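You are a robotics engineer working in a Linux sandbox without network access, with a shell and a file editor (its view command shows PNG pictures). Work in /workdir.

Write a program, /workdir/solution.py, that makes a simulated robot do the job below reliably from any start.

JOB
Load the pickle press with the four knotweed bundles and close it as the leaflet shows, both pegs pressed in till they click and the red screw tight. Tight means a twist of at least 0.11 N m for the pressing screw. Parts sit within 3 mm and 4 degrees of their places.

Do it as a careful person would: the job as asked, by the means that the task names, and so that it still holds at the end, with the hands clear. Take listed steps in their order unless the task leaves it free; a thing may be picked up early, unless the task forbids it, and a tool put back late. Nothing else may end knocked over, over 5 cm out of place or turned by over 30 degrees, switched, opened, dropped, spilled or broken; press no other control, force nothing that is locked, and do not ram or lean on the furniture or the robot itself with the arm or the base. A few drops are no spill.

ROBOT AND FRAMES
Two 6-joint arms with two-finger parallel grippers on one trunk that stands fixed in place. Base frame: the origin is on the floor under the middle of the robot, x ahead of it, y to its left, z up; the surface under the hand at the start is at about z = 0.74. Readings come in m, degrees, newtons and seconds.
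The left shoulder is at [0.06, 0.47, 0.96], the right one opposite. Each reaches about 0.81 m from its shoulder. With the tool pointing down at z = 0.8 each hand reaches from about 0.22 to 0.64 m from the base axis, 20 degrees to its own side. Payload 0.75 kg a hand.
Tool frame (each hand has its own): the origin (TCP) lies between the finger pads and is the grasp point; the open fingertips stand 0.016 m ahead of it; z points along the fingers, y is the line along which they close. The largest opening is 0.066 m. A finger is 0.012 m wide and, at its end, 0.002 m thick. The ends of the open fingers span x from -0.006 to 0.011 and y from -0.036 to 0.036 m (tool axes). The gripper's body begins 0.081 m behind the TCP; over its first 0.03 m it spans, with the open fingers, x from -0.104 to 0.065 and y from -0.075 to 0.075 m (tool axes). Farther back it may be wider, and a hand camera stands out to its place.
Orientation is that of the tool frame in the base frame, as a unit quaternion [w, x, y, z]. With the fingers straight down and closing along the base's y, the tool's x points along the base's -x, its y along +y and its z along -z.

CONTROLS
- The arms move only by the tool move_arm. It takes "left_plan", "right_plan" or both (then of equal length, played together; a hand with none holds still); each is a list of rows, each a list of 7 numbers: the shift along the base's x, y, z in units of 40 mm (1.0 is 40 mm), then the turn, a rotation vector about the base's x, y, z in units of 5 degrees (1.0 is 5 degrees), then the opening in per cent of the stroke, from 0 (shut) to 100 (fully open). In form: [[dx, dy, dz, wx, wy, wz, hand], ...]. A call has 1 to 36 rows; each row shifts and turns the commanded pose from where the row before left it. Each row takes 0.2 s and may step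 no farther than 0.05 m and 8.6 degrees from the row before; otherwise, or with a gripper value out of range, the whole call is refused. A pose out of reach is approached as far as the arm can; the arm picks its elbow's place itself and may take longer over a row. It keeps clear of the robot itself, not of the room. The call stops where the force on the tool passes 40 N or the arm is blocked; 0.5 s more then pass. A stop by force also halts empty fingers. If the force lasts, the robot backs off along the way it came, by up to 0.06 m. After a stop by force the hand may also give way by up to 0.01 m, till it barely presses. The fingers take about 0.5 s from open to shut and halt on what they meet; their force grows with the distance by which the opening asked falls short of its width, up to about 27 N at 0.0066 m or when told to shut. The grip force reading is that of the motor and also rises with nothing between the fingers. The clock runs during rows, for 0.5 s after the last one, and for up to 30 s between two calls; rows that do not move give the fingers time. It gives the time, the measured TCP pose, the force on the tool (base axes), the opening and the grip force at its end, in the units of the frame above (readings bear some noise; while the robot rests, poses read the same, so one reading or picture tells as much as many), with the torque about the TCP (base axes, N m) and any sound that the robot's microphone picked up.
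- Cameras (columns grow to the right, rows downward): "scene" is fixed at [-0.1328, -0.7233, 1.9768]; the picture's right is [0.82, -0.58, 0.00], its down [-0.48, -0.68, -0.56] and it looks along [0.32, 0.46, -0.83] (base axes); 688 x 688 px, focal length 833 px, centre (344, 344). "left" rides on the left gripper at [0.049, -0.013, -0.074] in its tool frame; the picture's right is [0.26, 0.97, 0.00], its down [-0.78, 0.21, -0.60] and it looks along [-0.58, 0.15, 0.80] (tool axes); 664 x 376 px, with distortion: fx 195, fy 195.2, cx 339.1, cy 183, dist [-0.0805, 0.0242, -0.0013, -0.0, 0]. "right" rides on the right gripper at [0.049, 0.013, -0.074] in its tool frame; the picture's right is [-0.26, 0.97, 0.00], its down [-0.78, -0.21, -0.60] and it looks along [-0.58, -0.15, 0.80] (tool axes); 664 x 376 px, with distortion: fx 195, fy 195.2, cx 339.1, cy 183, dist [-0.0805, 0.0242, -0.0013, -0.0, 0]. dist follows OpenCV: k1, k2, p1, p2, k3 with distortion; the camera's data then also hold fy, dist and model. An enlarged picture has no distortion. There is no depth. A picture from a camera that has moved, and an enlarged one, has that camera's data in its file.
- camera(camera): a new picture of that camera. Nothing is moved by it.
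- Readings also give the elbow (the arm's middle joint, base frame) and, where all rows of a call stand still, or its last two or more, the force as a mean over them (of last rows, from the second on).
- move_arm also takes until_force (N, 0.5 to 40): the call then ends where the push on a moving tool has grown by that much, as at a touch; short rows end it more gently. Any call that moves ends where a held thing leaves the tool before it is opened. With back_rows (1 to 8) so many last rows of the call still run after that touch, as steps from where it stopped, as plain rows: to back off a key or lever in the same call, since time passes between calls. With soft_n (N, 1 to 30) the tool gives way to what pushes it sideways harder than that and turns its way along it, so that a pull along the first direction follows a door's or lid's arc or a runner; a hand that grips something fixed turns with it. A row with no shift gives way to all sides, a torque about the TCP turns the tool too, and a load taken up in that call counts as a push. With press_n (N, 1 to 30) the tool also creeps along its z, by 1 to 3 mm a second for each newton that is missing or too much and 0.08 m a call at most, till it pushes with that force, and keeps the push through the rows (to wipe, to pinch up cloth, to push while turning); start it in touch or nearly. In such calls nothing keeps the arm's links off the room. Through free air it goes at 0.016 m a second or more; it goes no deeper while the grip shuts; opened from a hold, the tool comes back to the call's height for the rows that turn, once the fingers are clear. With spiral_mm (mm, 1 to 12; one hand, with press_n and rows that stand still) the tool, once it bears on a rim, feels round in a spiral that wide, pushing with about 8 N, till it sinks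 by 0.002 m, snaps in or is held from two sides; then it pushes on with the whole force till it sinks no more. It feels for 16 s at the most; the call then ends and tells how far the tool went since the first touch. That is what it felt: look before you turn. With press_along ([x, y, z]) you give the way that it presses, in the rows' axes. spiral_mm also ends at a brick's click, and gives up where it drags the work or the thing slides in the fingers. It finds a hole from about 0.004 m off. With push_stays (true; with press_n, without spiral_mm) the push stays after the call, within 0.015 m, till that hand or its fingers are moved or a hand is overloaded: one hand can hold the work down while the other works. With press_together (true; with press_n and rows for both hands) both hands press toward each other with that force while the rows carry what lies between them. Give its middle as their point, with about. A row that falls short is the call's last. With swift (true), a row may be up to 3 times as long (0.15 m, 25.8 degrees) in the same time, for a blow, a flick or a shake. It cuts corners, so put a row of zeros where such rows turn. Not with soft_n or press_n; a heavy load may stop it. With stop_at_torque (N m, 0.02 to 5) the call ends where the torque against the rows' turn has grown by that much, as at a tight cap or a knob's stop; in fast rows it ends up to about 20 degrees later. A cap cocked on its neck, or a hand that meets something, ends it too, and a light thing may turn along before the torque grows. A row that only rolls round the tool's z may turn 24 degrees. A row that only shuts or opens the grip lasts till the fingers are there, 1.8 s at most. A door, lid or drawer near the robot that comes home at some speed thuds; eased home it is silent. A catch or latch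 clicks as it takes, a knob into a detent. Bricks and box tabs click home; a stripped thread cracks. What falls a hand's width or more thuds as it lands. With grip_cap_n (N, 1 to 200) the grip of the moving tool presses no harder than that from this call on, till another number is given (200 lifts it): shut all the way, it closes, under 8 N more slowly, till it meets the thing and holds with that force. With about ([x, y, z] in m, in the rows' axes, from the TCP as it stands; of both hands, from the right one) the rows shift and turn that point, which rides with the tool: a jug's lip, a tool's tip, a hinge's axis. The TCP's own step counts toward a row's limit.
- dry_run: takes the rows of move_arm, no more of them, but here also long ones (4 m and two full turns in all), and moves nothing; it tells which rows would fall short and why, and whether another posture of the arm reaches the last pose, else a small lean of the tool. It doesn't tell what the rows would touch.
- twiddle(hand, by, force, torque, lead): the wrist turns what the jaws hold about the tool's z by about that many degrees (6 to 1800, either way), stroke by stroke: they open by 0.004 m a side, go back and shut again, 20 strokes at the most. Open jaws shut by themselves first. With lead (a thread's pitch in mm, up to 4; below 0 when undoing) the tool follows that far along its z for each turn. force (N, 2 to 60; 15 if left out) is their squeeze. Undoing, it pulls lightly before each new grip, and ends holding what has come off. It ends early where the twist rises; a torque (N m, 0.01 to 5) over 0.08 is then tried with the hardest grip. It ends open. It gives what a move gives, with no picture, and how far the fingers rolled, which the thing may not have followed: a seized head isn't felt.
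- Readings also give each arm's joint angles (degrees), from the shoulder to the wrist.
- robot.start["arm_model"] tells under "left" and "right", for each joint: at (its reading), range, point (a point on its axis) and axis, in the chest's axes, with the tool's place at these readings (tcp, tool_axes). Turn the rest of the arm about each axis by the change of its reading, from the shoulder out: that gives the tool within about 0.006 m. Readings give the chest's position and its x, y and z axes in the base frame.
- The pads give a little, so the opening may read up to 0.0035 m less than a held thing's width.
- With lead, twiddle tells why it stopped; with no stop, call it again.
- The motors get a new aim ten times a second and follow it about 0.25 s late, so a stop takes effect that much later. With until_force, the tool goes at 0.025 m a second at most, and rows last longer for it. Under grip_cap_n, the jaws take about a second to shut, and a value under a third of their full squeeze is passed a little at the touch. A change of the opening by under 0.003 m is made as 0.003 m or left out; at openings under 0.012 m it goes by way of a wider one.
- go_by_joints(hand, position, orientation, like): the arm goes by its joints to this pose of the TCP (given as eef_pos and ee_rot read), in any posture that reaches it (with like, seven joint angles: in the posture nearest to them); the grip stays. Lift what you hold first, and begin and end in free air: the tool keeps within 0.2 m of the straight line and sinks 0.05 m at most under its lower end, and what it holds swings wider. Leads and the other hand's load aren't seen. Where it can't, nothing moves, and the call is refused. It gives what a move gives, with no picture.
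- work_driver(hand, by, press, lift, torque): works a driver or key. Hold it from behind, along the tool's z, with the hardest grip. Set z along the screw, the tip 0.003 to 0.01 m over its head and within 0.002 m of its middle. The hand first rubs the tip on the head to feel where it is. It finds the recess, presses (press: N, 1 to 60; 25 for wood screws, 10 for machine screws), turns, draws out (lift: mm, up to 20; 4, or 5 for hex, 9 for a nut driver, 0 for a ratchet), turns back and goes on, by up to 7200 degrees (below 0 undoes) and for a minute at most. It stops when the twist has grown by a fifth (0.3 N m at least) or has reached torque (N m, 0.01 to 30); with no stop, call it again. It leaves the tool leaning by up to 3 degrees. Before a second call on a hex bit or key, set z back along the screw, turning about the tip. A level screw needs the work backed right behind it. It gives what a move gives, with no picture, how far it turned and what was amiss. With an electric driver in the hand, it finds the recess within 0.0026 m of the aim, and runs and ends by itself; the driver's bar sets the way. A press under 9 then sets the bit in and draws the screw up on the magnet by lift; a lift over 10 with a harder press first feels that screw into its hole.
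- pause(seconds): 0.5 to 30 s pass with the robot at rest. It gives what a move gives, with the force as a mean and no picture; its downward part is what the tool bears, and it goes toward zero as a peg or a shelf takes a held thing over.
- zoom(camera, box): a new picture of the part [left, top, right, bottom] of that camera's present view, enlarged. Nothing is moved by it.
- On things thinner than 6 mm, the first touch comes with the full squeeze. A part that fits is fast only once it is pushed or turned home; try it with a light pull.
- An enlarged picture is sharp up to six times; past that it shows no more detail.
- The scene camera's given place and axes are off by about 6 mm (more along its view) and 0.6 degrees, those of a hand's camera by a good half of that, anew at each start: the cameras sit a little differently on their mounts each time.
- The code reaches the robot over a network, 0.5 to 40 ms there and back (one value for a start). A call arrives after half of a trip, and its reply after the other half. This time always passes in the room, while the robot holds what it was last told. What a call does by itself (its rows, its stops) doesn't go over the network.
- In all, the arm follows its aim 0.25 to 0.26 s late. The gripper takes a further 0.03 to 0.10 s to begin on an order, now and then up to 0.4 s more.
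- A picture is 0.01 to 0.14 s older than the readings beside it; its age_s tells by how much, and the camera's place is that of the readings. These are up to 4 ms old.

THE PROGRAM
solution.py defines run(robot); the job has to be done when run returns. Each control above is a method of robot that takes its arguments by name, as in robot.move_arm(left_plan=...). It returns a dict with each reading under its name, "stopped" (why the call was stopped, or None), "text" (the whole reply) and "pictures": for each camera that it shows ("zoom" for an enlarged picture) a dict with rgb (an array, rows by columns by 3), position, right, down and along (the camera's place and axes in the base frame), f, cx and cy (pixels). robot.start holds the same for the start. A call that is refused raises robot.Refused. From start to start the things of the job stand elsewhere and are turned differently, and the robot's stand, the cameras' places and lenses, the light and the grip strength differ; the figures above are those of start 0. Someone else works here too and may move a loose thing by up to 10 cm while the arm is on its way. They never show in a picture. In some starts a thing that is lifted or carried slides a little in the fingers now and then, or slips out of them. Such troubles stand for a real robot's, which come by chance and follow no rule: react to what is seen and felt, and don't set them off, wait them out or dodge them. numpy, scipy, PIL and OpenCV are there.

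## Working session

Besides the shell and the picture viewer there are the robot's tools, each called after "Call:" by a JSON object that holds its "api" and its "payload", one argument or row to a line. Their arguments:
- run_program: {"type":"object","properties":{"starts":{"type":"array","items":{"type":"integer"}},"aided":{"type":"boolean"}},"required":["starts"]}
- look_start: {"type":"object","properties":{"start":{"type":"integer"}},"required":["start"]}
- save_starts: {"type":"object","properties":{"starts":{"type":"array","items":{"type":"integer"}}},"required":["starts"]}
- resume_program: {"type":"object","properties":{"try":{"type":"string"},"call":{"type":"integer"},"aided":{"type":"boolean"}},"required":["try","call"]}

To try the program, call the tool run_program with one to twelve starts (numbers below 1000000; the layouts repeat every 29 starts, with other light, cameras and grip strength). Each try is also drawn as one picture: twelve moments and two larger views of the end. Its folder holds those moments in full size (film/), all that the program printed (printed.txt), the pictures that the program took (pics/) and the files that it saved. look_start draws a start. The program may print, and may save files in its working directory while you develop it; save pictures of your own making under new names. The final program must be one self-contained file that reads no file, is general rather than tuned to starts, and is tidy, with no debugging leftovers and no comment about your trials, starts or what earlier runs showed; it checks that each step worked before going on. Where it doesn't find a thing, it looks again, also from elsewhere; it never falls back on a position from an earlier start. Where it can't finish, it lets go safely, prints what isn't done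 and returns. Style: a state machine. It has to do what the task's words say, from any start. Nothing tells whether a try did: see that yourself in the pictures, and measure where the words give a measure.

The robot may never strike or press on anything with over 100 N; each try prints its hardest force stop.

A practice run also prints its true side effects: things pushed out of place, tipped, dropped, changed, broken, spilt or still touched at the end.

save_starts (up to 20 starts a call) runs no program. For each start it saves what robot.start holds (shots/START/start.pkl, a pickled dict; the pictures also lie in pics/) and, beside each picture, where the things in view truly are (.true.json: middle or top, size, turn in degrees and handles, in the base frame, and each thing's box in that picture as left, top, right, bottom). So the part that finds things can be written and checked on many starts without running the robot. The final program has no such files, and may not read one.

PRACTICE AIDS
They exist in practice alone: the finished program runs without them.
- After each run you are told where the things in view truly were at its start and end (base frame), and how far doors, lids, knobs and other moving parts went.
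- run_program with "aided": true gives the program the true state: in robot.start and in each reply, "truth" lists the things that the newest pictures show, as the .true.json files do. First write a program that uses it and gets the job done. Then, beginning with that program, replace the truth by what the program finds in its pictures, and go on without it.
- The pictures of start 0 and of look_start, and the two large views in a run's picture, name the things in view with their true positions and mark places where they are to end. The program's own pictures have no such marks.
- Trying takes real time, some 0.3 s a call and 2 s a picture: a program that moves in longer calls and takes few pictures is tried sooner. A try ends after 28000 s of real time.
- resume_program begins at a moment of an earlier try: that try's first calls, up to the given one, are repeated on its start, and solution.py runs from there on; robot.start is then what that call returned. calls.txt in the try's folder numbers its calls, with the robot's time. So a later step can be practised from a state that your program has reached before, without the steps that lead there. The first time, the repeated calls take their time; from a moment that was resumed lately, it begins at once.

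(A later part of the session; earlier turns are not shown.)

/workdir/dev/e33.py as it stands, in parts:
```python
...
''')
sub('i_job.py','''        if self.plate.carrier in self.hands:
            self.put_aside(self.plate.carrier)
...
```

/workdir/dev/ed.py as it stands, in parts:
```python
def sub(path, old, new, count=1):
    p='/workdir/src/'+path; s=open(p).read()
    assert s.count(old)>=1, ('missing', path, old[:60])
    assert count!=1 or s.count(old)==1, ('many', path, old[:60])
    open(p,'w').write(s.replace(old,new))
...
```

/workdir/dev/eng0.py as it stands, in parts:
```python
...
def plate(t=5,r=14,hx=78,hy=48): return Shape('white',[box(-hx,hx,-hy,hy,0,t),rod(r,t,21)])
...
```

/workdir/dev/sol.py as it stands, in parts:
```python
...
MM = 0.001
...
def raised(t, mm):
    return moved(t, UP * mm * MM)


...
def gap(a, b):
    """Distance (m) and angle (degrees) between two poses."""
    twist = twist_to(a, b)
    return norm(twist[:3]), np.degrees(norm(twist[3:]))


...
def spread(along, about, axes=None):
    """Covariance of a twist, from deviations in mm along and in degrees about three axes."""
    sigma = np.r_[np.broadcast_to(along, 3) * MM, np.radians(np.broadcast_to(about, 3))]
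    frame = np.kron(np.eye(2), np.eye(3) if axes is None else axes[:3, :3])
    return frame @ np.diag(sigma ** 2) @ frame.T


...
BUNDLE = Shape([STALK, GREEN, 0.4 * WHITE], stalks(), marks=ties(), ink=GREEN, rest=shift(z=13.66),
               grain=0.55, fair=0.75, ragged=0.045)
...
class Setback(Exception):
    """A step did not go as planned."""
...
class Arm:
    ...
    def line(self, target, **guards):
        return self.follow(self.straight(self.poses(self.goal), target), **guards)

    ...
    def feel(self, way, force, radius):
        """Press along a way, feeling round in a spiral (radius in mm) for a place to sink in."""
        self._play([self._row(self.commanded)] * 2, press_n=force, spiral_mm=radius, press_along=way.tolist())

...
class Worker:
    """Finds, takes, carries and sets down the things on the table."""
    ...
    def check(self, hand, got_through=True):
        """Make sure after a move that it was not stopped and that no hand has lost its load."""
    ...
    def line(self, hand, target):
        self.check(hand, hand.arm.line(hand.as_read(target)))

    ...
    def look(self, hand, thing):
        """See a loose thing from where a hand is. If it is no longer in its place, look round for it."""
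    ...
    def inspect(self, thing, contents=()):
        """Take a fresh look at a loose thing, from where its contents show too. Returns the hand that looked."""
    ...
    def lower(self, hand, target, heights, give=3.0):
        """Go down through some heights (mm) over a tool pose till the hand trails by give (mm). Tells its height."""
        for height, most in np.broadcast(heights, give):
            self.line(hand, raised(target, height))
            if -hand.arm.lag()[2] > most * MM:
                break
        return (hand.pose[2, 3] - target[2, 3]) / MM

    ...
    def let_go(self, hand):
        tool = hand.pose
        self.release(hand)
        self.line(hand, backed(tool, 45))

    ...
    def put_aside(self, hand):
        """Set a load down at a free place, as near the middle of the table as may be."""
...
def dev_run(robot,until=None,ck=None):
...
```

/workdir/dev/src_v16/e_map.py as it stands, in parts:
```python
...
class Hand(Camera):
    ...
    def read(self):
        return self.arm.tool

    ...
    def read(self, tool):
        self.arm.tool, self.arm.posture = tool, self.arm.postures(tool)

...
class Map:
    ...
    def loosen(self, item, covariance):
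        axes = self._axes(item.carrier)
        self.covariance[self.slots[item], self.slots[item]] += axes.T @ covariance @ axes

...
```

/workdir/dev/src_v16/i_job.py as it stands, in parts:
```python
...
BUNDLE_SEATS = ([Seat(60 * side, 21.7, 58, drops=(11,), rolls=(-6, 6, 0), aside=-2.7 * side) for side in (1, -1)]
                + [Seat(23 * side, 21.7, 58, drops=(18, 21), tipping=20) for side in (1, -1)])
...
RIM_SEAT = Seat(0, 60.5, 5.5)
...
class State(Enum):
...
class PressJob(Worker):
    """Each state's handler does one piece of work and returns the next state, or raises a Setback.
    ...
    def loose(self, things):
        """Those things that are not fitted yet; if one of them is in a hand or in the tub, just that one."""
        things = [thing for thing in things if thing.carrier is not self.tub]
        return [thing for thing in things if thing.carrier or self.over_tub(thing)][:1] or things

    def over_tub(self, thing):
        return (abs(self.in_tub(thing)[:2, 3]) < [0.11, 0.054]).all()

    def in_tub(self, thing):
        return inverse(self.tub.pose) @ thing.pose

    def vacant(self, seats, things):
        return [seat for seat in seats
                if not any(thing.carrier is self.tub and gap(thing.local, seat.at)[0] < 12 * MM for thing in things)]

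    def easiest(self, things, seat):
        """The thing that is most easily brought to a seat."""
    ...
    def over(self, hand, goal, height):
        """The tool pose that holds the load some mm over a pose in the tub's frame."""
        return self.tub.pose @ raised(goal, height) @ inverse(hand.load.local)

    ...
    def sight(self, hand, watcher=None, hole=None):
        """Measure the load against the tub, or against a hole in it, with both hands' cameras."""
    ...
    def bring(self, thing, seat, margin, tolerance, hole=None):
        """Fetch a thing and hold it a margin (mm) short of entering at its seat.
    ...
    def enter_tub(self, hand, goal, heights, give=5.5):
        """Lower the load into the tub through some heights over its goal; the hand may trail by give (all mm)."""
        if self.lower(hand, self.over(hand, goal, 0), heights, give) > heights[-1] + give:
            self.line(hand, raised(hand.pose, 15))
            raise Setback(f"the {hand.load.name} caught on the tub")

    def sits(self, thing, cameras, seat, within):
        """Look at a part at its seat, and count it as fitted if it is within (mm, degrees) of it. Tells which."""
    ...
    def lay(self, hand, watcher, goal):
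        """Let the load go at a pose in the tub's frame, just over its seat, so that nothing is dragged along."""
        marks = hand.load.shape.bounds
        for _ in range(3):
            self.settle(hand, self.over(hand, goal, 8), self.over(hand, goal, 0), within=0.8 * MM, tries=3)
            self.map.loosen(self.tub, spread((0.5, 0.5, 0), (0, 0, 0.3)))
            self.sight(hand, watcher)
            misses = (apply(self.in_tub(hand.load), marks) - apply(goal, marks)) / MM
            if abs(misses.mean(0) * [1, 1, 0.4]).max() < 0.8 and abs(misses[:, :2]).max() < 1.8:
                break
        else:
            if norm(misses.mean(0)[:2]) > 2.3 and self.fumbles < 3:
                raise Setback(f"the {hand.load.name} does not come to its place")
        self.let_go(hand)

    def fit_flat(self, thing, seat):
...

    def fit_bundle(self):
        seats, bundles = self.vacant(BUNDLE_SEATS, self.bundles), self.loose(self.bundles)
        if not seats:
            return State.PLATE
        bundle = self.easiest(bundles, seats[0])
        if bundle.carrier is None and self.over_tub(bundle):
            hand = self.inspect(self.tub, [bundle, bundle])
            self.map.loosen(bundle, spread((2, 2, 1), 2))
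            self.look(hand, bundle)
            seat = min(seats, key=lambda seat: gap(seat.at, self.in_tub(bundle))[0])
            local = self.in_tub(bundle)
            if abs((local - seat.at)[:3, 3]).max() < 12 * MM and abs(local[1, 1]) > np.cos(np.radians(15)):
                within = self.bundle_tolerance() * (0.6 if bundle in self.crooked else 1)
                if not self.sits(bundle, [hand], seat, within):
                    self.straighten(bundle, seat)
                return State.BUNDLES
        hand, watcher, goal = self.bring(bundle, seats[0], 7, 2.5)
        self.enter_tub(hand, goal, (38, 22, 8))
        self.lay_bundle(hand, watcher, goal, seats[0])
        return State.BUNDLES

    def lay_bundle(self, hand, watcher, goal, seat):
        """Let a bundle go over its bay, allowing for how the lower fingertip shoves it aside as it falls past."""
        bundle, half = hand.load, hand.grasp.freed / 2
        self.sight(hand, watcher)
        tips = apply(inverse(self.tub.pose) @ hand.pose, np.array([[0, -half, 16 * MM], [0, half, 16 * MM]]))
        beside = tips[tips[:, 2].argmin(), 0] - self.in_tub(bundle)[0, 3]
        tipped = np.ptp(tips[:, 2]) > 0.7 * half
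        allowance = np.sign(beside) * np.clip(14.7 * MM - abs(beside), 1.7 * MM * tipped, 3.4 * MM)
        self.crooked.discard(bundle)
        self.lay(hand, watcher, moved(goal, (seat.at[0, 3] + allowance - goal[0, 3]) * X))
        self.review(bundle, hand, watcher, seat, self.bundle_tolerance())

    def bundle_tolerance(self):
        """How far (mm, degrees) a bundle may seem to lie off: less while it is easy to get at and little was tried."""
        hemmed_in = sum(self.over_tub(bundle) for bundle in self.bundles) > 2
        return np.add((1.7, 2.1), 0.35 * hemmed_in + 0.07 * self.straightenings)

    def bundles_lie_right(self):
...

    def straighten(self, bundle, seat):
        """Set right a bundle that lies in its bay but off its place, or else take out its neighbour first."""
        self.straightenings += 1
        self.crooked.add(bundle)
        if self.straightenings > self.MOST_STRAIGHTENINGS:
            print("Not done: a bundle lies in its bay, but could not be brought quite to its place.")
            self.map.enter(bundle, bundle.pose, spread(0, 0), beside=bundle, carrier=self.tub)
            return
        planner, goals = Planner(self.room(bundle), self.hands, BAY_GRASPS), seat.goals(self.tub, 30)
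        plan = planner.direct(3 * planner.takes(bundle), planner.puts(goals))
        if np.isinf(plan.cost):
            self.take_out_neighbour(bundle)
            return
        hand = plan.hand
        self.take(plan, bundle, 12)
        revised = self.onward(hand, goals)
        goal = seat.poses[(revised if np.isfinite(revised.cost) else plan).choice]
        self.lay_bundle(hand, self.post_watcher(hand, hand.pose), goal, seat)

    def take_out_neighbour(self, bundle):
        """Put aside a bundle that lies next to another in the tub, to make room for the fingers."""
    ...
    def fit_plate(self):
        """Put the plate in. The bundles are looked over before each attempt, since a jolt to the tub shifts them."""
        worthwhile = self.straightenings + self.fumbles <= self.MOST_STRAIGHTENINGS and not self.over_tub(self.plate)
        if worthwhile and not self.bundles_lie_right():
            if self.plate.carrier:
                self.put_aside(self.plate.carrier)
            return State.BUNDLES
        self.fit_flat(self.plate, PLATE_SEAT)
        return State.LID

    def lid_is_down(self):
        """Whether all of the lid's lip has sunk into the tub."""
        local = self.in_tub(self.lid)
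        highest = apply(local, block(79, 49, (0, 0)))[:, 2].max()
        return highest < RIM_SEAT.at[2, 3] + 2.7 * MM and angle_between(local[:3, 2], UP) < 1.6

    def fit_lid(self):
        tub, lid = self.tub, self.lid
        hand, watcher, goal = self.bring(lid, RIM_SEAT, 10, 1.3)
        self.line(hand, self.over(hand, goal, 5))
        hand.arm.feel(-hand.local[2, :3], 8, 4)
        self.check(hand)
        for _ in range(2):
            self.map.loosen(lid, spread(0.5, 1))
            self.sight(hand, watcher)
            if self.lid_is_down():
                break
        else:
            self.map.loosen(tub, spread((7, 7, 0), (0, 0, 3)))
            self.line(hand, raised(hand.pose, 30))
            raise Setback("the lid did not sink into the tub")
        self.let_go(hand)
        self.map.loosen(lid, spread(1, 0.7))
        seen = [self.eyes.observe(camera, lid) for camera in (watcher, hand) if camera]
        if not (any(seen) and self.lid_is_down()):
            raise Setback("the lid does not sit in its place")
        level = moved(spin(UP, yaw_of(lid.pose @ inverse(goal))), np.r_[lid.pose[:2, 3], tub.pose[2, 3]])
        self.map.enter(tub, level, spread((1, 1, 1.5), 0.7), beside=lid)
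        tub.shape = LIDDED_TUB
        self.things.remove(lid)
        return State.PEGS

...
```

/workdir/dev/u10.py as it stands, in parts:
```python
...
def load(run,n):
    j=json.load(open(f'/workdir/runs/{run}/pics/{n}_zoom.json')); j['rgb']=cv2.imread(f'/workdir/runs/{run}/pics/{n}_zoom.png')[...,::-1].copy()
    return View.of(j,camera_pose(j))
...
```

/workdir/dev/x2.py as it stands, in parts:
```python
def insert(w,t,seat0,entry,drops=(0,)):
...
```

```bash
cd /workdir; cat dev/ed.py; cat > dev/e35.py <<'E'
from ed import *
F='i_job.py'
s=open('/workdir/src/'+F).read()
def swap(start,end,new):
    global s
    i=s.index(start); j=s.index(end,i); s=s[:i]+new+s[j:]
swap("    def fit_bundle(self):","    def lay_bundle(",'''    def fit_bundle(self):
        """Lay a bundle in a bay. Those that lie loose in the tub come first: the ones on top, then the outer ones."""
        def turn(bundle):
            x, _, z = self.in_tub(bundle)[:3, 3]
            return z < 33 * MM, -abs(x)

        seats = self.vacant(BUNDLE_SEATS, self.bundles)
        if not seats:
            return State.PLATE
        if self.fumbles % 4 == 2 and seats != BUNDLE_SEATS and not self.bundles_lie_right(3):
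            return State.BUNDLES
        lying = sorted((bundle for bundle in self.bundles if not bundle.carrier and self.over_tub(bundle)), key=turn)
        bundle = lying[0] if lying else self.easiest(self.loose(self.bundles), seats[0])
        if lying and self.tend(bundle, seats):
            return State.BUNDLES
        seat = min(seats, key=lambda seat: any(gap(seat.at, self.in_tub(other))[0] < 20 * MM for other in lying[1:]))
        hand, watcher, goal = self.bring(bundle, seat, 7, 2.5)
        self.enter_tub(hand, goal, (38, 22, 8))
        self.lay_bundle(hand, watcher, goal, seat)
        return State.BUNDLES

    def tend(self, bundle, seats):
        """Look at a bundle that lies loose in the tub, and accept or straighten it if it is in a bay. Tells whether."""
        for hand in self.hands:
            if hand.load:
                self.put_aside(hand)
        hand = self.inspect(self.tub, [bundle, bundle])
        self.map.loosen(bundle, spread((2, 2, 1), 2))
        self.look(hand, bundle)
        local = self.in_tub(bundle)
        seat = min(seats, key=lambda seat: gap(seat.at, local)[0])
        in_bay = abs((local - seat.at)[:3, 3]).max() < 12 * MM and abs(local[1, 1]) > np.cos(np.radians(15))
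        within = self.bundle_tolerance() * (0.6 if bundle in self.crooked else 1)
        if in_bay and not self.sits(bundle, [hand], seat, within):
            self.straighten(bundle, seat)
        return in_bay

''')
swap("        return np.add((1.7, 2.1), 0.35","    def straighten(",'''        return np.add((1.6, 2.2), 0.3 * hemmed_in + 0.07 * self.straightenings)

    def bundles_lie_right(self, allowance):
        """Look over the fitted bundles. Those that are off their places, with some allowance, count as loose again."""
        fitted = [bundle for bundle in self.bundles if bundle.carrier is self.tub]
        hand = self.inspect(self.tub, fitted)
        seats = [min(BUNDLE_SEATS, key=lambda seat: gap(seat.at, bundle.local)[0]) for bundle in fitted]
        within = self.bundle_tolerance() + allowance
        self.straightenings += 0.5
        crooked = {bundle for bundle, seat in zip(fitted, seats) if not self.sits(bundle, [hand], seat, within)}
        self.crooked |= crooked
        return not crooked

''')
s=s.replace("        if worthwhile and not self.bundles_lie_right():","        if worthwhile and not self.bundles_lie_right((0.6, 0.9) if self.plate.carrier else 0.15):")
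swap("    def fit_lid(self):","        self.let_go(hand)\n        self.map.loosen(lid, spread(1, 0.7))",'''    def lid_has_sunk(self, hand, watcher):
        """Look, twice if need be, whether the lid is down while it is still held."""
        for _ in range(2):
            self.map.loosen(self.lid, spread(0.5, 1))
            self.sight(hand, watcher)
            if self.lid_is_down():
                return True
        return False

    def fit_lid(self):
        """Put the lid on. Feeling round for its seat may drag the tub, so that is done only if it rests on the rim."""
        tub, lid = self.tub, self.lid
        hand, watcher, goal = self.bring(lid, RIM_SEAT, 10, 1.2)
        self.lower(hand, self.over(hand, goal, 0), (6, 2, -1, -4, -7), 4.5)
        if self.lid_has_sunk(hand, watcher):
            self.line(hand, hand.pose)
        else:
            self.line(hand, self.over(hand, goal, 5))
            hand.arm.feel(-hand.local[2, :3], 8, 4)
            self.check(hand)
            if not self.lid_has_sunk(hand, watcher):
                self.map.loosen(tub, spread((7, 7, 0), (0, 0, 3)))
                self.line(hand, raised(hand.pose, 30))
                raise Setback("the lid did not sink into the tub")
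''')
open('/workdir/src/'+F,'w').write(s)
E
cd dev; python3 e35.py; cd ..; awk 'length>120' src/*.py; grep -n "class Thing" -A30 src/e_map.py src/*.py | head -40
cat > dev/x24.py <<'E'
N=int(os.getcwd().split('start')[-1])
_fb=PressJob.fit_bundle; _pa=Worker.put_aside; _enter=PressJob.enter_tub
class I: done=False; bad=False; caught=0
def fb(s):
    if N%3==0 and not I.done and not s.vacant(BUNDLE_SEATS,s.bundles):
        I.done=True
        outer=max(s.bundles,key=lambda b:b.local[0,3]); s.map.enter(outer,outer.pose,spread(1,1),beside=outer)
        I.bad=True
        try: s.take_out_neighbour(outer)
        finally: I.bad=False
    return _fb(s)
def pa(s,hand):
    if I.bad: raise Setback('INJECTED')
    return _pa(s,hand)
def enter(s,hand,*a,**k):
    if N%3==1 and hand.load.shape is BUNDLE and len(s.vacant(BUNDLE_SEATS,s.bundles))==2 and I.caught<2:
        I.caught+=1; s.line(hand,raised(hand.pose,15)); raise Setback('INJECTED')
    return _enter(s,hand,*a,**k)
PressJob.fit_bundle=fb; Worker.put_aside=pa; PressJob.enter_tub=enter
def run(robot): dev_run(robot)
E
python3 dev/build.py dev/x24.py; python3 -c "
import sys; sys.path.insert(0,'dev'); import sol"
```

```text
def sub(path, old, new, count=1):
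    p='/workdir/src/'+path; s=open(p).read()
    assert s.count(old)>=1, ('missing', path, old[:60])
    assert count!=1 or s.count(old)==1, ('many', path, old[:60])
    open(p,'w').write(s.replace(old,new))
def between(path, start, end, new):
    p='/workdir/src/'+path; s=open(p).read()
    i=s.index(start); j=s.index(end,i+1) if end else len(s)
    open(p,'w').write(s[:i]+new+s[j:])
src/e_map.py:5:class Thing:
src/e_map.py-6-    """Something on the table. Its pose is relative to its carrier (a hand or another thing) if it has one."""
src/e_map.py-7-
src/e_map.py-8-    def __init__(self, name, shape):
src/e_map.py-9-        self.name, self.shape = name, shape
src/e_map.py-10-        self.carrier, self.local = None, None
src/e_map.py-11-        self.last_seen, self.taken_from, self.misses = None, None, []
src/e_map.py-12-
src/e_map.py-13-    @property
src/e_map.py-14-    def pose(self):
src/e_map.py-15-        return self.local if self.carrier is None else self.carrier.pose @ self.local
src/e_map.py-16-
src/e_map.py-17-    @property
src/e_map.py-18-    def known(self):
src/e_map.py-19-        return self.local is not None and (self.carrier is None or self.carrier.known)
src/e_map.py-20-
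src/e_map.py-21-    @property
src/e_map.py-22-    def root(self):
src/e_map.py-23-        """The hand or loose thing with which it moves."""
src/e_map.py-24-        return self if self.carrier is None else getattr(self.carrier, "root", self.carrier)
src/e_map.py-25-
src/e_map.py-26-
src/e_map.py-27-class Camera:
src/e_map.py-28-    """A camera whose readings are off by `local`: a turn about, and a shift of, the frame that it rides on."""
src/e_map.py-29-
src/e_map.py-30-    known, carrier = True, None
src/e_map.py-31-
src/e_map.py-32-    def __init__(self, robot, name, read):
src/e_map.py-33-        self.robot, self.name, self.read = robot, name, read
src/e_map.py-34-        self.lens = robot.start["pictures"][name]
src/e_map.py-35-        self.size = np.array(self.lens["rgb"].shape[1::-1])
--
src/e_map.py:5:class Thing:
src/e_map.py-6-    """Something on the table. Its pose is relative to its carrier (a hand or another thing) if it has one."""
src/e_map.py-7-
src/e_map.py-8-    def __init__(self, name, shape):
src/e_map.py-9-        self.name, self.shape = name, shape
src/e_map.py-10-        self.carrier, self.local = None, None
src/e_map.py-11-        self.last_seen, self.taken_from, self.misses = None, None, []
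src/e_map.py-12-
```

```bash
cd /workdir; cat solution.py | head -30; cat dev/x24.py; ls runs | tail -5; wc -l src/*.py
```

```text
import sys; sys.path.insert(0,'/workdir/dev')
from sol import *
N=int(os.getcwd().split('start')[-1])
_fb=PressJob.fit_bundle; _pa=Worker.put_aside; _enter=PressJob.enter_tub
class I: done=False; bad=False; caught=0
def fb(s):
    if N%3==0 and not I.done and not s.vacant(BUNDLE_SEATS,s.bundles):
        I.done=True
        outer=max(s.bundles,key=lambda b:b.local[0,3]); s.map.enter(outer,outer.pose,spread(1,1),beside=outer)
        I.bad=True
        try: s.take_out_neighbour(outer)
        finally: I.bad=False
    return _fb(s)
def pa(s,hand):
    if I.bad: raise Setback('INJECTED')
    return _pa(s,hand)
def enter(s,hand,*a,**k):
    if N%3==1 and hand.load.shape is BUNDLE and len(s.vacant(BUNDLE_SEATS,s.bundles))==2 and I.caught<2:
        I.caught+=1; s.line(hand,raised(hand.pose,15)); raise Setback('INJECTED')
    return _enter(s,hand,*a,**k)
PressJob.fit_bundle=fb; Worker.put_aside=pa; PressJob.enter_tub=enter
def run(robot): dev_run(robot)
N=int(os.getcwd().split('start')[-1])
_fb=PressJob.fit_bundle; _pa=Worker.put_aside; _enter=PressJob.enter_tub
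class I: done=False; bad=False; caught=0
def fb(s):
    if N%3==0 and not I.done and not s.vacant(BUNDLE_SEATS,s.bundles):
        I.done=True
        outer=max(s.bundles,key=lambda b:b.local[0,3]); s.map.enter(outer,outer.pose,spread(1,1),beside=outer)
        I.bad=True
        try: s.take_out_neighbour(outer)
        finally: I.bad=False
    return _fb(s)
def pa(s,hand):
    if I.bad: raise Setback('INJECTED')
    return _pa(s,hand)
def enter(s,hand,*a,**k):
    if N%3==1 and hand.load.shape is BUNDLE and len(s.vacant(BUNDLE_SEATS,s.bundles))==2 and I.caught<2:
        I.caught+=1; s.line(hand,raised(hand.pose,15)); raise Setback('INJECTED')
    return _enter(s,hand,*a,**k)
PressJob.fit_bundle=fb; Worker.put_aside=pa; PressJob.enter_tub=enter
def run(robot): dev_run(robot)
091_start196
091_start197
092_start191
093_start197
094_start195
   143 src/a_geometry.py
   202 src/b_shapes.py
   267 src/c_vision.py
   220 src/d_arm.py
   241 src/e_map.py
   358 src/f_eyes.py
   348 src/g_planner.py
   457 src/h_skills.py
   698 src/i_job.py
  2934 total
```

```bash
cd /workdir; cat dev/e35.py
```

```text
from ed import *
F='i_job.py'
s=open('/workdir/src/'+F).read()
def swap(start,end,new):
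    global s
    i=s.index(start); j=s.index(end,i); s=s[:i]+new+s[j:]
swap("    def fit_bundle(self):","    def lay_bundle(",'''    def fit_bundle(self):
        """Lay a bundle in a bay. Those that lie loose in the tub come first: the ones on top, then the outer ones."""
        def turn(bundle):
            x, _, z = self.in_tub(bundle)[:3, 3]
            return z < 33 * MM, -abs(x)

        seats = self.vacant(BUNDLE_SEATS, self.bundles)
        if not seats:
            return State.PLATE
        if self.fumbles % 4 == 2 and seats != BUNDLE_SEATS and not self.bundles_lie_right(3):
            return State.BUNDLES
        lying = sorted((bundle for bundle in self.bundles if not bundle.carrier and self.over_tub(bundle)), key=turn)
        bundle = lying[0] if lying else self.easiest(self.loose(self.bundles), seats[0])
        if lying and self.tend(bundle, seats):
            return State.BUNDLES
        seat = min(seats, key=lambda seat: any(gap(seat.at, self.in_tub(other))[0] < 20 * MM for other in lying[1:]))
        hand, watcher, goal = self.bring(bundle, seat, 7, 2.5)
        self.enter_tub(hand, goal, (38, 22, 8))
        self.lay_bundle(hand, watcher, goal, seat)
        return State.BUNDLES

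    def tend(self, bundle, seats):
        """Look at a bundle that lies loose in the tub, and accept or straighten it if it is in a bay. Tells whether."""
        for hand in self.hands:
            if hand.load:
                self.put_aside(hand)
        hand = self.inspect(self.tub, [bundle, bundle])
        self.map.loosen(bundle, spread((2, 2, 1), 2))
        self.look(hand, bundle)
        local = self.in_tub(bundle)
        seat = min(seats, key=lambda seat: gap(seat.at, local)[0])
        in_bay = abs((local - seat.at)[:3, 3]).max() < 12 * MM and abs(local[1, 1]) > np.cos(np.radians(15))
        within = self.bundle_tolerance() * (0.6 if bundle in self.crooked else 1)
        if in_bay and not self.sits(bundle, [hand], seat, within):
            self.straighten(bundle, seat)
        return in_bay

''')
swap("        return np.add((1.7, 2.1), 0.35","    def straighten(",'''        return np.add((1.6, 2.2), 0.3 * hemmed_in + 0.07 * self.straightenings)

    def bundles_lie_right(self, allowance):
        """Look over the fitted bundles. Those that are off their places, with some allowance, count as loose again."""
        fitted = [bundle for bundle in self.bundles if bundle.carrier is self.tub]
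        hand = self.inspect(self.tub, fitted)
        seats = [min(BUNDLE_SEATS, key=lambda seat: gap(seat.at, bundle.local)[0]) for bundle in fitted]
        within = self.bundle_tolerance() + allowance
        self.straightenings += 0.5
        crooked = {bundle for bundle, seat in zip(fitted, seats) if not self.sits(bundle, [hand], seat, within)}
        self.crooked |= crooked
        return not crooked

''')
s=s.replace("        if worthwhile and not self.bundles_lie_right():","        if worthwhile and not self.bundles_lie_right((0.6, 0.9) if self.plate.carrier else 0.15):")
swap("    def fit_lid(self):","        self.let_go(hand)\n        self.map.loosen(lid, spread(1, 0.7))",'''    def lid_has_sunk(self, hand, watcher):
        """Look, twice if need be, whether the lid is down while it is still held."""
        for _ in range(2):
            self.map.loosen(self.lid, spread(0.5, 1))
            self.sight(hand, watcher)
            if self.lid_is_down():
                return True
        return False

    def fit_lid(self):
        """Put the lid on. Feeling round for its seat may drag the tub, so that is done only if it rests on the rim."""
        tub, lid = self.tub, self.lid
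        hand, watcher, goal = self.bring(lid, RIM_SEAT, 10, 1.2)
        self.lower(hand, self.over(hand, goal, 0), (6, 2, -1, -4, -7), 4.5)
        if self.lid_has_sunk(hand, watcher):
            self.line(hand, hand.pose)
        else:
            self.line(hand, self.over(hand, goal, 5))
            hand.arm.feel(-hand.local[2, :3], 8, 4)
            self.check(hand)
            if not self.lid_has_sunk(hand, watcher):
                self.map.loosen(tub, spread((7, 7, 0), (0, 0, 3)))
                self.line(hand, raised(hand.pose, 30))
                raise Setback("the lid did not sink into the tub")
''')
open('/workdir/src/'+F,'w').write(s)
```

Call:
{"api": "run_program", "payload": {
  "starts": [195,197,198,199,201,202],
  "aided": true
}}

```text
start 195: the program ran to its end; ended at 1188 s after 789 calls; force stops 0; side effects: none; picture: runs/095_start195/film.png
truly, at the start (base frame, m): pickle press tub middle [0.485, 0.041, 0.773], turned 144.0 degrees; drain grid middle [0.438, 0.232, 0.761], turned -16.0 degrees; knotweed bundle middle [0.359, 0.468, 0.76], turned 21.0 degrees; knotweed bundle middle [0.429, 0.394, 0.762], turned 1.0 degrees; knotweed bundle middle [0.484, 0.393, 0.762], turned 4.0 degrees; knotweed bundle middle [0.579, 0.432, 0.759], turned 40.0 degrees; pressing plate middle [0.46, -0.139, 0.758], turned 0.0 degrees; pickle press lid middle [0.46, -0.259, 0.761], turned 0.0 degrees; locking peg middle [0.575, -0.346, 0.758], turned 142.0 degrees; locking peg middle [0.612, -0.226, 0.75], turned 90.0 degrees; pressing screw middle [0.433, -0.468, 0.753], turned 175.0 degrees; pickle press board middle [0.46, -0.243, 0.754], turned -90.0 degrees; knotweed bundle board middle [0.46, 0.331, 0.744], turned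 -87.0 degrees; pickle press leaflet middle [0.728, 0.048, 0.873], turned -90.0 degrees
truly, at the end (base frame, m): pickle press tub middle [0.359, 0.04, 0.773], turned 88.0 degrees; drain grid middle [0.359, 0.039, 0.757], turned 88.0 degrees; knotweed bundle middle [0.362, 0.1, 0.762], turned -93.0 degrees; knotweed bundle middle [0.356, -0.021, 0.762], turned 88.0 degrees; knotweed bundle middle [0.36, 0.062, 0.762], turned 88.0 degrees; knotweed bundle middle [0.358, 0.017, 0.762], turned 88.0 degrees; pressing plate middle [0.359, 0.039, 0.786], turned -92.0 degrees; pickle press lid middle [0.359, 0.04, 0.813], turned 87.0 degrees; locking peg middle [0.363, 0.136, 0.811], turned -110.0 degrees; locking peg middle [0.356, -0.056, 0.811], turned 180.0 degrees; pressing screw middle [0.359, 0.04, 0.821], turned 116.0 degrees; pickle press board middle [0.46, -0.243, 0.754], turned -90.0 degrees
[789] The press is loaded and closed, both pegs have clicked and the screw is tight.

start 197: the program ran to its end; ended at 1159 s after 808 calls; force stops 0; side effects: none; picture: runs/095_start197/film.png
truly, at the start (base frame, m): pickle press tub middle [0.434, 0.076, 0.773], turned 32.0 degrees; drain grid middle [0.46, 0.266, 0.761], turned 0.0 degrees; knotweed bundle middle [0.375, 0.437, 0.762], turned -175.0 degrees; knotweed bundle middle [0.433, 0.393, 0.762], turned -2.0 degrees; knotweed bundle middle [0.487, 0.389, 0.762], turned 1.0 degrees; knotweed bundle middle [0.609, 0.334, 0.758], turned -127.0 degrees; pressing plate middle [0.437, -0.112, 0.758], turned 4.0 degrees; pickle press lid middle [0.445, -0.232, 0.761], turned 4.0 degrees; locking peg middle [0.612, -0.179, 0.75], turned 48.0 degrees; locking peg middle [0.616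, -0.37, 0.75], turned 114.0 degrees; pressing screw middle [0.405, -0.358, 0.761], turned 10.0 degrees; pickle press board middle [0.444, -0.216, 0.754], turned -86.0 degrees; knotweed bundle board middle [0.46, 0.328, 0.744], turned -90.0 degrees
truly, at the end (base frame, m): pickle press tub middle [0.413, 0.081, 0.773], turned -20.0 degrees; drain grid middle [0.412, 0.081, 0.757], turned -20.0 degrees; knotweed bundle middle [0.434, 0.074, 0.762], turned 160.0 degrees; knotweed bundle middle [0.47, 0.061, 0.762], turned 159.0 degrees; knotweed bundle middle [0.357, 0.102, 0.762], turned -20.0 degrees; knotweed bundle middle [0.391, 0.09, 0.762], turned 160.0 degrees; pressing plate middle [0.413, 0.081, 0.786], turned -21.0 degrees; pickle press lid middle [0.413, 0.081, 0.813], turned -21.0 degrees; locking peg middle [0.503, 0.048, 0.811], turned 127.0 degrees; locking peg middle [0.323, 0.114, 0.811], turned -68.0 degrees; pressing screw middle [0.413, 0.081, 0.821], turned 173.0 degrees; pickle press board middle [0.444, -0.216, 0.754], turned -86.0 degrees
[808] The press is loaded and closed, both pegs have clicked and the screw is tight.

start 198: the program ran to its end; ended at 1546 s after 1015 calls; force stops 0; side effects: none; picture: runs/095_start198/film.png
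truly, at the start (base frame, m): pickle press tub middle [0.513, 0.064, 0.773], turned 98.0 degrees; drain grid middle [0.46, 0.266, 0.761], turned 0.0 degrees; knotweed bundle middle [0.383, 0.424, 0.762], turned -4.0 degrees; knotweed bundle middle [0.433, 0.393, 0.762], turned -2.0 degrees; knotweed bundle middle [0.487, 0.389, 0.762], turned 1.0 degrees; knotweed bundle middle [0.345, 0.099, 0.754], turned 108.0 degrees; pressing plate middle [0.449, -0.15, 0.758], turned -1.0 degrees; pickle press lid middle [0.447, -0.27, 0.761], turned -1.0 degrees; locking peg middle [0.479, -0.428, 0.75], turned -65.0 degrees; locking peg middle [0.625, -0.357, 0.75], turned 118.0 degrees; pressing screw middle [0.533, -0.444, 0.753], turned -163.0 degrees; pickle press board middle [0.447, -0.254, 0.754], turned -91.0 degrees; knotweed bundle board middle [0.46, 0.328, 0.744], turned -90.0 degrees
truly, at the end (base frame, m): pickle press tub middle [0.349, 0.069, 0.773], turned 88.0 degrees; drain grid middle [0.349, 0.069, 0.757], turned 88.0 degrees; knotweed bundle middle [0.349, 0.043, 0.762], turned 88.0 degrees; knotweed bundle middle [0.348, 0.01, 0.762], turned 87.0 degrees; knotweed bundle middle [0.353, 0.128, 0.762], turned -93.0 degrees; pressing plate middle [0.349, 0.068, 0.786], turned -93.0 degrees; pickle press lid middle [0.349, 0.068, 0.813], turned -93.0 degrees; locking peg middle [0.353, 0.164, 0.811], turned 179.0 degrees; locking peg middle [0.346, -0.027, 0.811], turned -70.0 degrees; pressing screw middle [0.349, 0.068, 0.821], turned 120.0 degrees; pickle press board middle [0.447, -0.254, 0.754], turned -91.0 degrees
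[508] Not done: a bundle lies in its bay, but could not be brought quite to its place.
[1015] The press is loaded and closed, both pegs have clicked and the screw is tight.

start 199: the program ran to its end; ended at 1324 s after 963 calls; force stops 0; side effects: none; picture: runs/095_start199/film.png
truly, at the start (base frame, m): pickle press tub middle [0.4, 0.111, 0.773], turned -58.0 degrees; drain grid middle [0.41, 0.316, 0.761], turned 0.0 degrees; knotweed bundle middle [0.449, 0.577, 0.754], turned -84.0 degrees; knotweed bundle middle [0.369, 0.408, 0.762], turned 97.0 degrees; knotweed bundle middle [0.453, 0.435, 0.762], turned 5.0 degrees; knotweed bundle middle [0.557, 0.479, 0.758], turned -124.0 degrees; pressing plate middle [0.346, -0.083, 0.758], turned -1.0 degrees; pickle press lid middle [0.391, -0.204, 0.761], turned 0.0 degrees; locking peg middle [0.477, -0.323, 0.758], turned 95.0 degrees; locking peg middle [0.3, -0.385, 0.75], turned 168.0 degrees; pressing screw middle [0.656, -0.278, 0.753], turned 82.0 degrees; knotweed bundle board middle [0.41, 0.378, 0.744], turned -90.0 degrees; pickle press board middle [0.391, -0.188, 0.754], turned -90.0 degrees; pickle press leaflet middle [0.68, 0.091, 0.873], turned -93.0 degrees
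truly, at the end (base frame, m): pickle press tub middle [0.402, 0.11, 0.773], turned -60.0 degrees; drain grid middle [0.401, 0.11, 0.757], turned -60.0 degrees; knotweed bundle middle [0.413, 0.089, 0.762], turned 120.0 degrees; knotweed bundle middle [0.432, 0.059, 0.762], turned -61.0 degrees; knotweed bundle middle [0.39, 0.13, 0.762], turned -59.0 degrees; knotweed bundle middle [0.372, 0.162, 0.762], turned -59.0 degrees; pressing plate middle [0.401, 0.11, 0.786], turned 120.0 degrees; pickle press lid middle [0.402, 0.11, 0.813], turned -61.0 degrees; locking peg middle [0.45, 0.027, 0.811], turned -155.0 degrees; locking peg middle [0.355, 0.193, 0.811], turned -135.0 degrees; pressing screw middle [0.402, 0.11, 0.821], turned 120.0 degrees; pickle press board middle [0.391, -0.188, 0.754], turned -90.0 degrees; knotweed bundle board middle [0.41, 0.378, 0.744], turned -90.0 degrees
[963] The press is loaded and closed, both pegs have clicked and the screw is tight.

start 201: the program ran to its end; ended at 1279 s after 894 calls; force stops 0; side effects: none; picture: runs/095_start201/film.png
truly, at the start (base frame, m): pickle press tub middle [0.419, 0.112, 0.773], turned -95.0 degrees; drain grid middle [0.484, 0.292, 0.761], turned 178.0 degrees; knotweed bundle middle [0.322, 0.514, 0.76], turned -168.0 degrees; knotweed bundle middle [0.383, 0.443, 0.762], turned -2.0 degrees; knotweed bundle middle [0.437, 0.439, 0.762], turned 1.0 degrees; knotweed bundle middle [0.64, 0.524, 0.754], turned 68.0 degrees; pressing plate middle [0.372, -0.08, 0.758], turned 2.0 degrees; pickle press lid middle [0.376, -0.2, 0.761], turned 2.0 degrees; locking peg middle [0.492, -0.421, 0.75], turned -23.0 degrees; locking peg middle [0.668, -0.151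, 0.75], turned -125.0 degrees; pressing screw middle [0.326, -0.424, 0.753], turned 119.0 degrees; pickle press board middle [0.375, -0.184, 0.754], turned -88.0 degrees; knotweed bundle board middle [0.41, 0.378, 0.744], turned -90.0 degrees; pickle press leaflet middle [0.681, 0.153, 0.873], turned -90.0 degrees
truly, at the end (base frame, m): pickle press tub middle [0.344, 0.099, 0.773], turned 179.0 degrees; drain grid middle [0.344, 0.098, 0.757], turned 179.0 degrees; knotweed bundle middle [0.404, 0.098, 0.762], turned -1.0 degrees; knotweed bundle middle [0.283, 0.1, 0.762], turned -2.0 degrees; knotweed bundle middle [0.367, 0.099, 0.762], turned -1.0 degrees; knotweed bundle middle [0.321, 0.099, 0.762], turned 0.0 degrees; pressing plate middle [0.343, 0.098, 0.786], turned -1.0 degrees; pickle press lid middle [0.344, 0.098, 0.813], turned -1.0 degrees; locking peg middle [0.44, 0.097, 0.811], turned -104.0 degrees; locking peg middle [0.248, 0.101, 0.811], turned -60.0 degrees; pressing screw middle [0.344, 0.098, 0.821], turned 178.0 degrees; pickle press board middle [0.375, -0.184, 0.754], turned -88.0 degrees; knotweed bundle board middle [0.41, 0.378, 0.744], turned -90.0 degrees
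[894] The press is loaded and closed, both pegs have clicked and the screw is tight.

start 202: the program ran to its end; ended at 1269 s after 907 calls; force stops 0; side effects: none; picture: runs/095_start202/film.png
truly, at the start (base frame, m): pickle press tub middle [0.472, 0.084, 0.773], turned 177.0 degrees; drain grid middle [0.475, 0.267, 0.761], turned 0.0 degrees; knotweed bundle middle [0.394, 0.389, 0.762], turned 2.0 degrees; knotweed bundle middle [0.448, 0.394, 0.762], turned -2.0 degrees; knotweed bundle middle [0.502, 0.39, 0.762], turned 1.0 degrees; knotweed bundle middle [0.598, 0.371, 0.76], turned -73.0 degrees; pressing plate middle [0.524, -0.465, 0.755], turned 41.0 degrees; pickle press lid middle [0.46, -0.259, 0.761], turned 0.0 degrees; locking peg middle [0.56, -0.014, 0.75], turned -78.0 degrees; locking peg middle [0.622, -0.313, 0.75], turned -31.0 degrees; pressing screw middle [0.319, -0.46, 0.753], turned 51.0 degrees; pickle press board middle [0.46, -0.243, 0.754], turned -90.0 degrees; knotweed bundle board middle [0.475, 0.329, 0.744], turned -90.0 degrees
truly, at the end (base frame, m): pickle press tub middle [0.369, 0.046, 0.773], turned -91.0 degrees; drain grid middle [0.37, 0.045, 0.757], turned 90.0 degrees; knotweed bundle middle [0.368, 0.023, 0.762], turned -91.0 degrees; knotweed bundle middle [0.368, -0.016, 0.762], turned 91.0 degrees; knotweed bundle middle [0.368, 0.069, 0.762], turned 89.0 degrees; knotweed bundle middle [0.369, 0.106, 0.762], turned 90.0 degrees; pressing plate middle [0.369, 0.046, 0.786], turned -91.0 degrees; pickle press lid middle [0.369, 0.046, 0.813], turned 89.0 degrees; locking peg middle [0.37, 0.142, 0.811], turned 86.0 degrees; locking peg middle [0.367, -0.05, 0.811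], turned -90.0 degrees; pressing screw middle [0.369, 0.046, 0.821], turned 108.0 degrees
[907] The press is loaded and closed, both pegs have clicked and the screw is tight.
```

```bash
cd /workdir; cat dev/sum.sh; dev/sum.sh 095 2>&1 | cut -c1-220 | head -120
```

```text
#!/bin/bash
# usage: sum.sh 056 [width]
for d in /workdir/runs/$1_start*; do echo "== ${d##*/}"; grep -E 'PRINT|STOP|CRASH' $d/dev.txt | grep -v 'torque grew\|loaded and closed' | sed 's/PRINT Trying to [^:]*://; s/; the commanded pose.*//; s/STOP stopped in//' | cut -c1-${2:-110}; grep FINAL $d/dev.txt | grep -o '[GB]([^)]*)' | tr '\n' ' '; echo; done
== 095_start195
[359 507]  INJECTED
[394 562]  the bundle is not where it was
G(-1.0 -0.0 4 y0 t0) B(60.1 -0.9 22 y-1 t0) B(-61.1 0.9 22 y0 t0) B(22.0 -0.2 22 y0 t0) B(-23.0 0.2 22 y0 t0) 
== 095_start197
[280 364]  the bundle does not sit in its place
[536 712]  the peg is not where it was
G(-0.9 -0.3 4 y0 t0) B(22.1 0.6 22 y0 t0) B(60.4 0.7 22 y-1 t0) B(-59.8 0.6 22 y0 t0) B(-23.8 0.9 22 y0 t0) 
== 095_start198
[381 518]  the bundle does not sit in its place
[420 586]  no hand can straighten the bundle
[425 596]  no hand can straighten the bundle
[438 619]  no hand can straighten the bundle
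[444 636]  no hand can straighten the bundle
[450 653]  no hand can straighten the bundle
[456 670]  no hand can straighten the bundle
[469 698]  no hand can straighten the bundle
[481 715]  the bundle is not where it was
[508 761] PRINT Not done: a bundle lies in its bay, but could not be brought quite to its place.
[570 852]  INJECTED
G(0.0 0.0 4 y0 t0) B(-26.0 -0.9 22 y0 t0) B(-59.0 -1.1 22 y-1 t0) B(23.1 -1.2 22 y0 t0) B(59.1 -1.9 22 y-1 t0) 
== 095_start199
[218 258]  the bundle does not sit in its place
[284 340]  the bundle is not where it was
[361 431]  the bundle does not sit in its place
[441 548]  INJECTED
[456 565]  INJECTED
[642 831]  row 2 (right hand): it sank and bears again, or is held from two sides
[648 835]  the lid did not sink into the tub
G(0.5 0.9 4 y0 t0) B(-23.7 1.0 22 y-0 t0) B(-59.2 -0.5 22 y-1 t0) B(23.3 0.4 22 y1 t0) B(60.0 -0.0 22 y1 t0) 
== 095_start201
[242 306]  the bundle does not sit in its place
[464 611]  INJECTED
G(0.0 -1.0 4 y0 t0) B(60.0 0.0 22 y0 t0) B(-61.0 -0.1 22 y-1 t0) B(23.0 0.4 22 y0 t0) B(-23.0 -0.4 22 y1 t0) 
== 095_start202
[93 117]  the grid is not where it was
[220 276]  the bundle does not sit in its place
[330 420]  the bundle does not sit in its place
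[405 536]  INJECTED
[419 552]  INJECTED
G(1.0 1.0 4 y1 t0) B(23.0 -0.6 22 y0 t0) B(62.0 0.1 22 y2 t0) B(-23.0 -1.4 22 y0 t0) B(-60.0 -1.0 22 y1 t0) 
```

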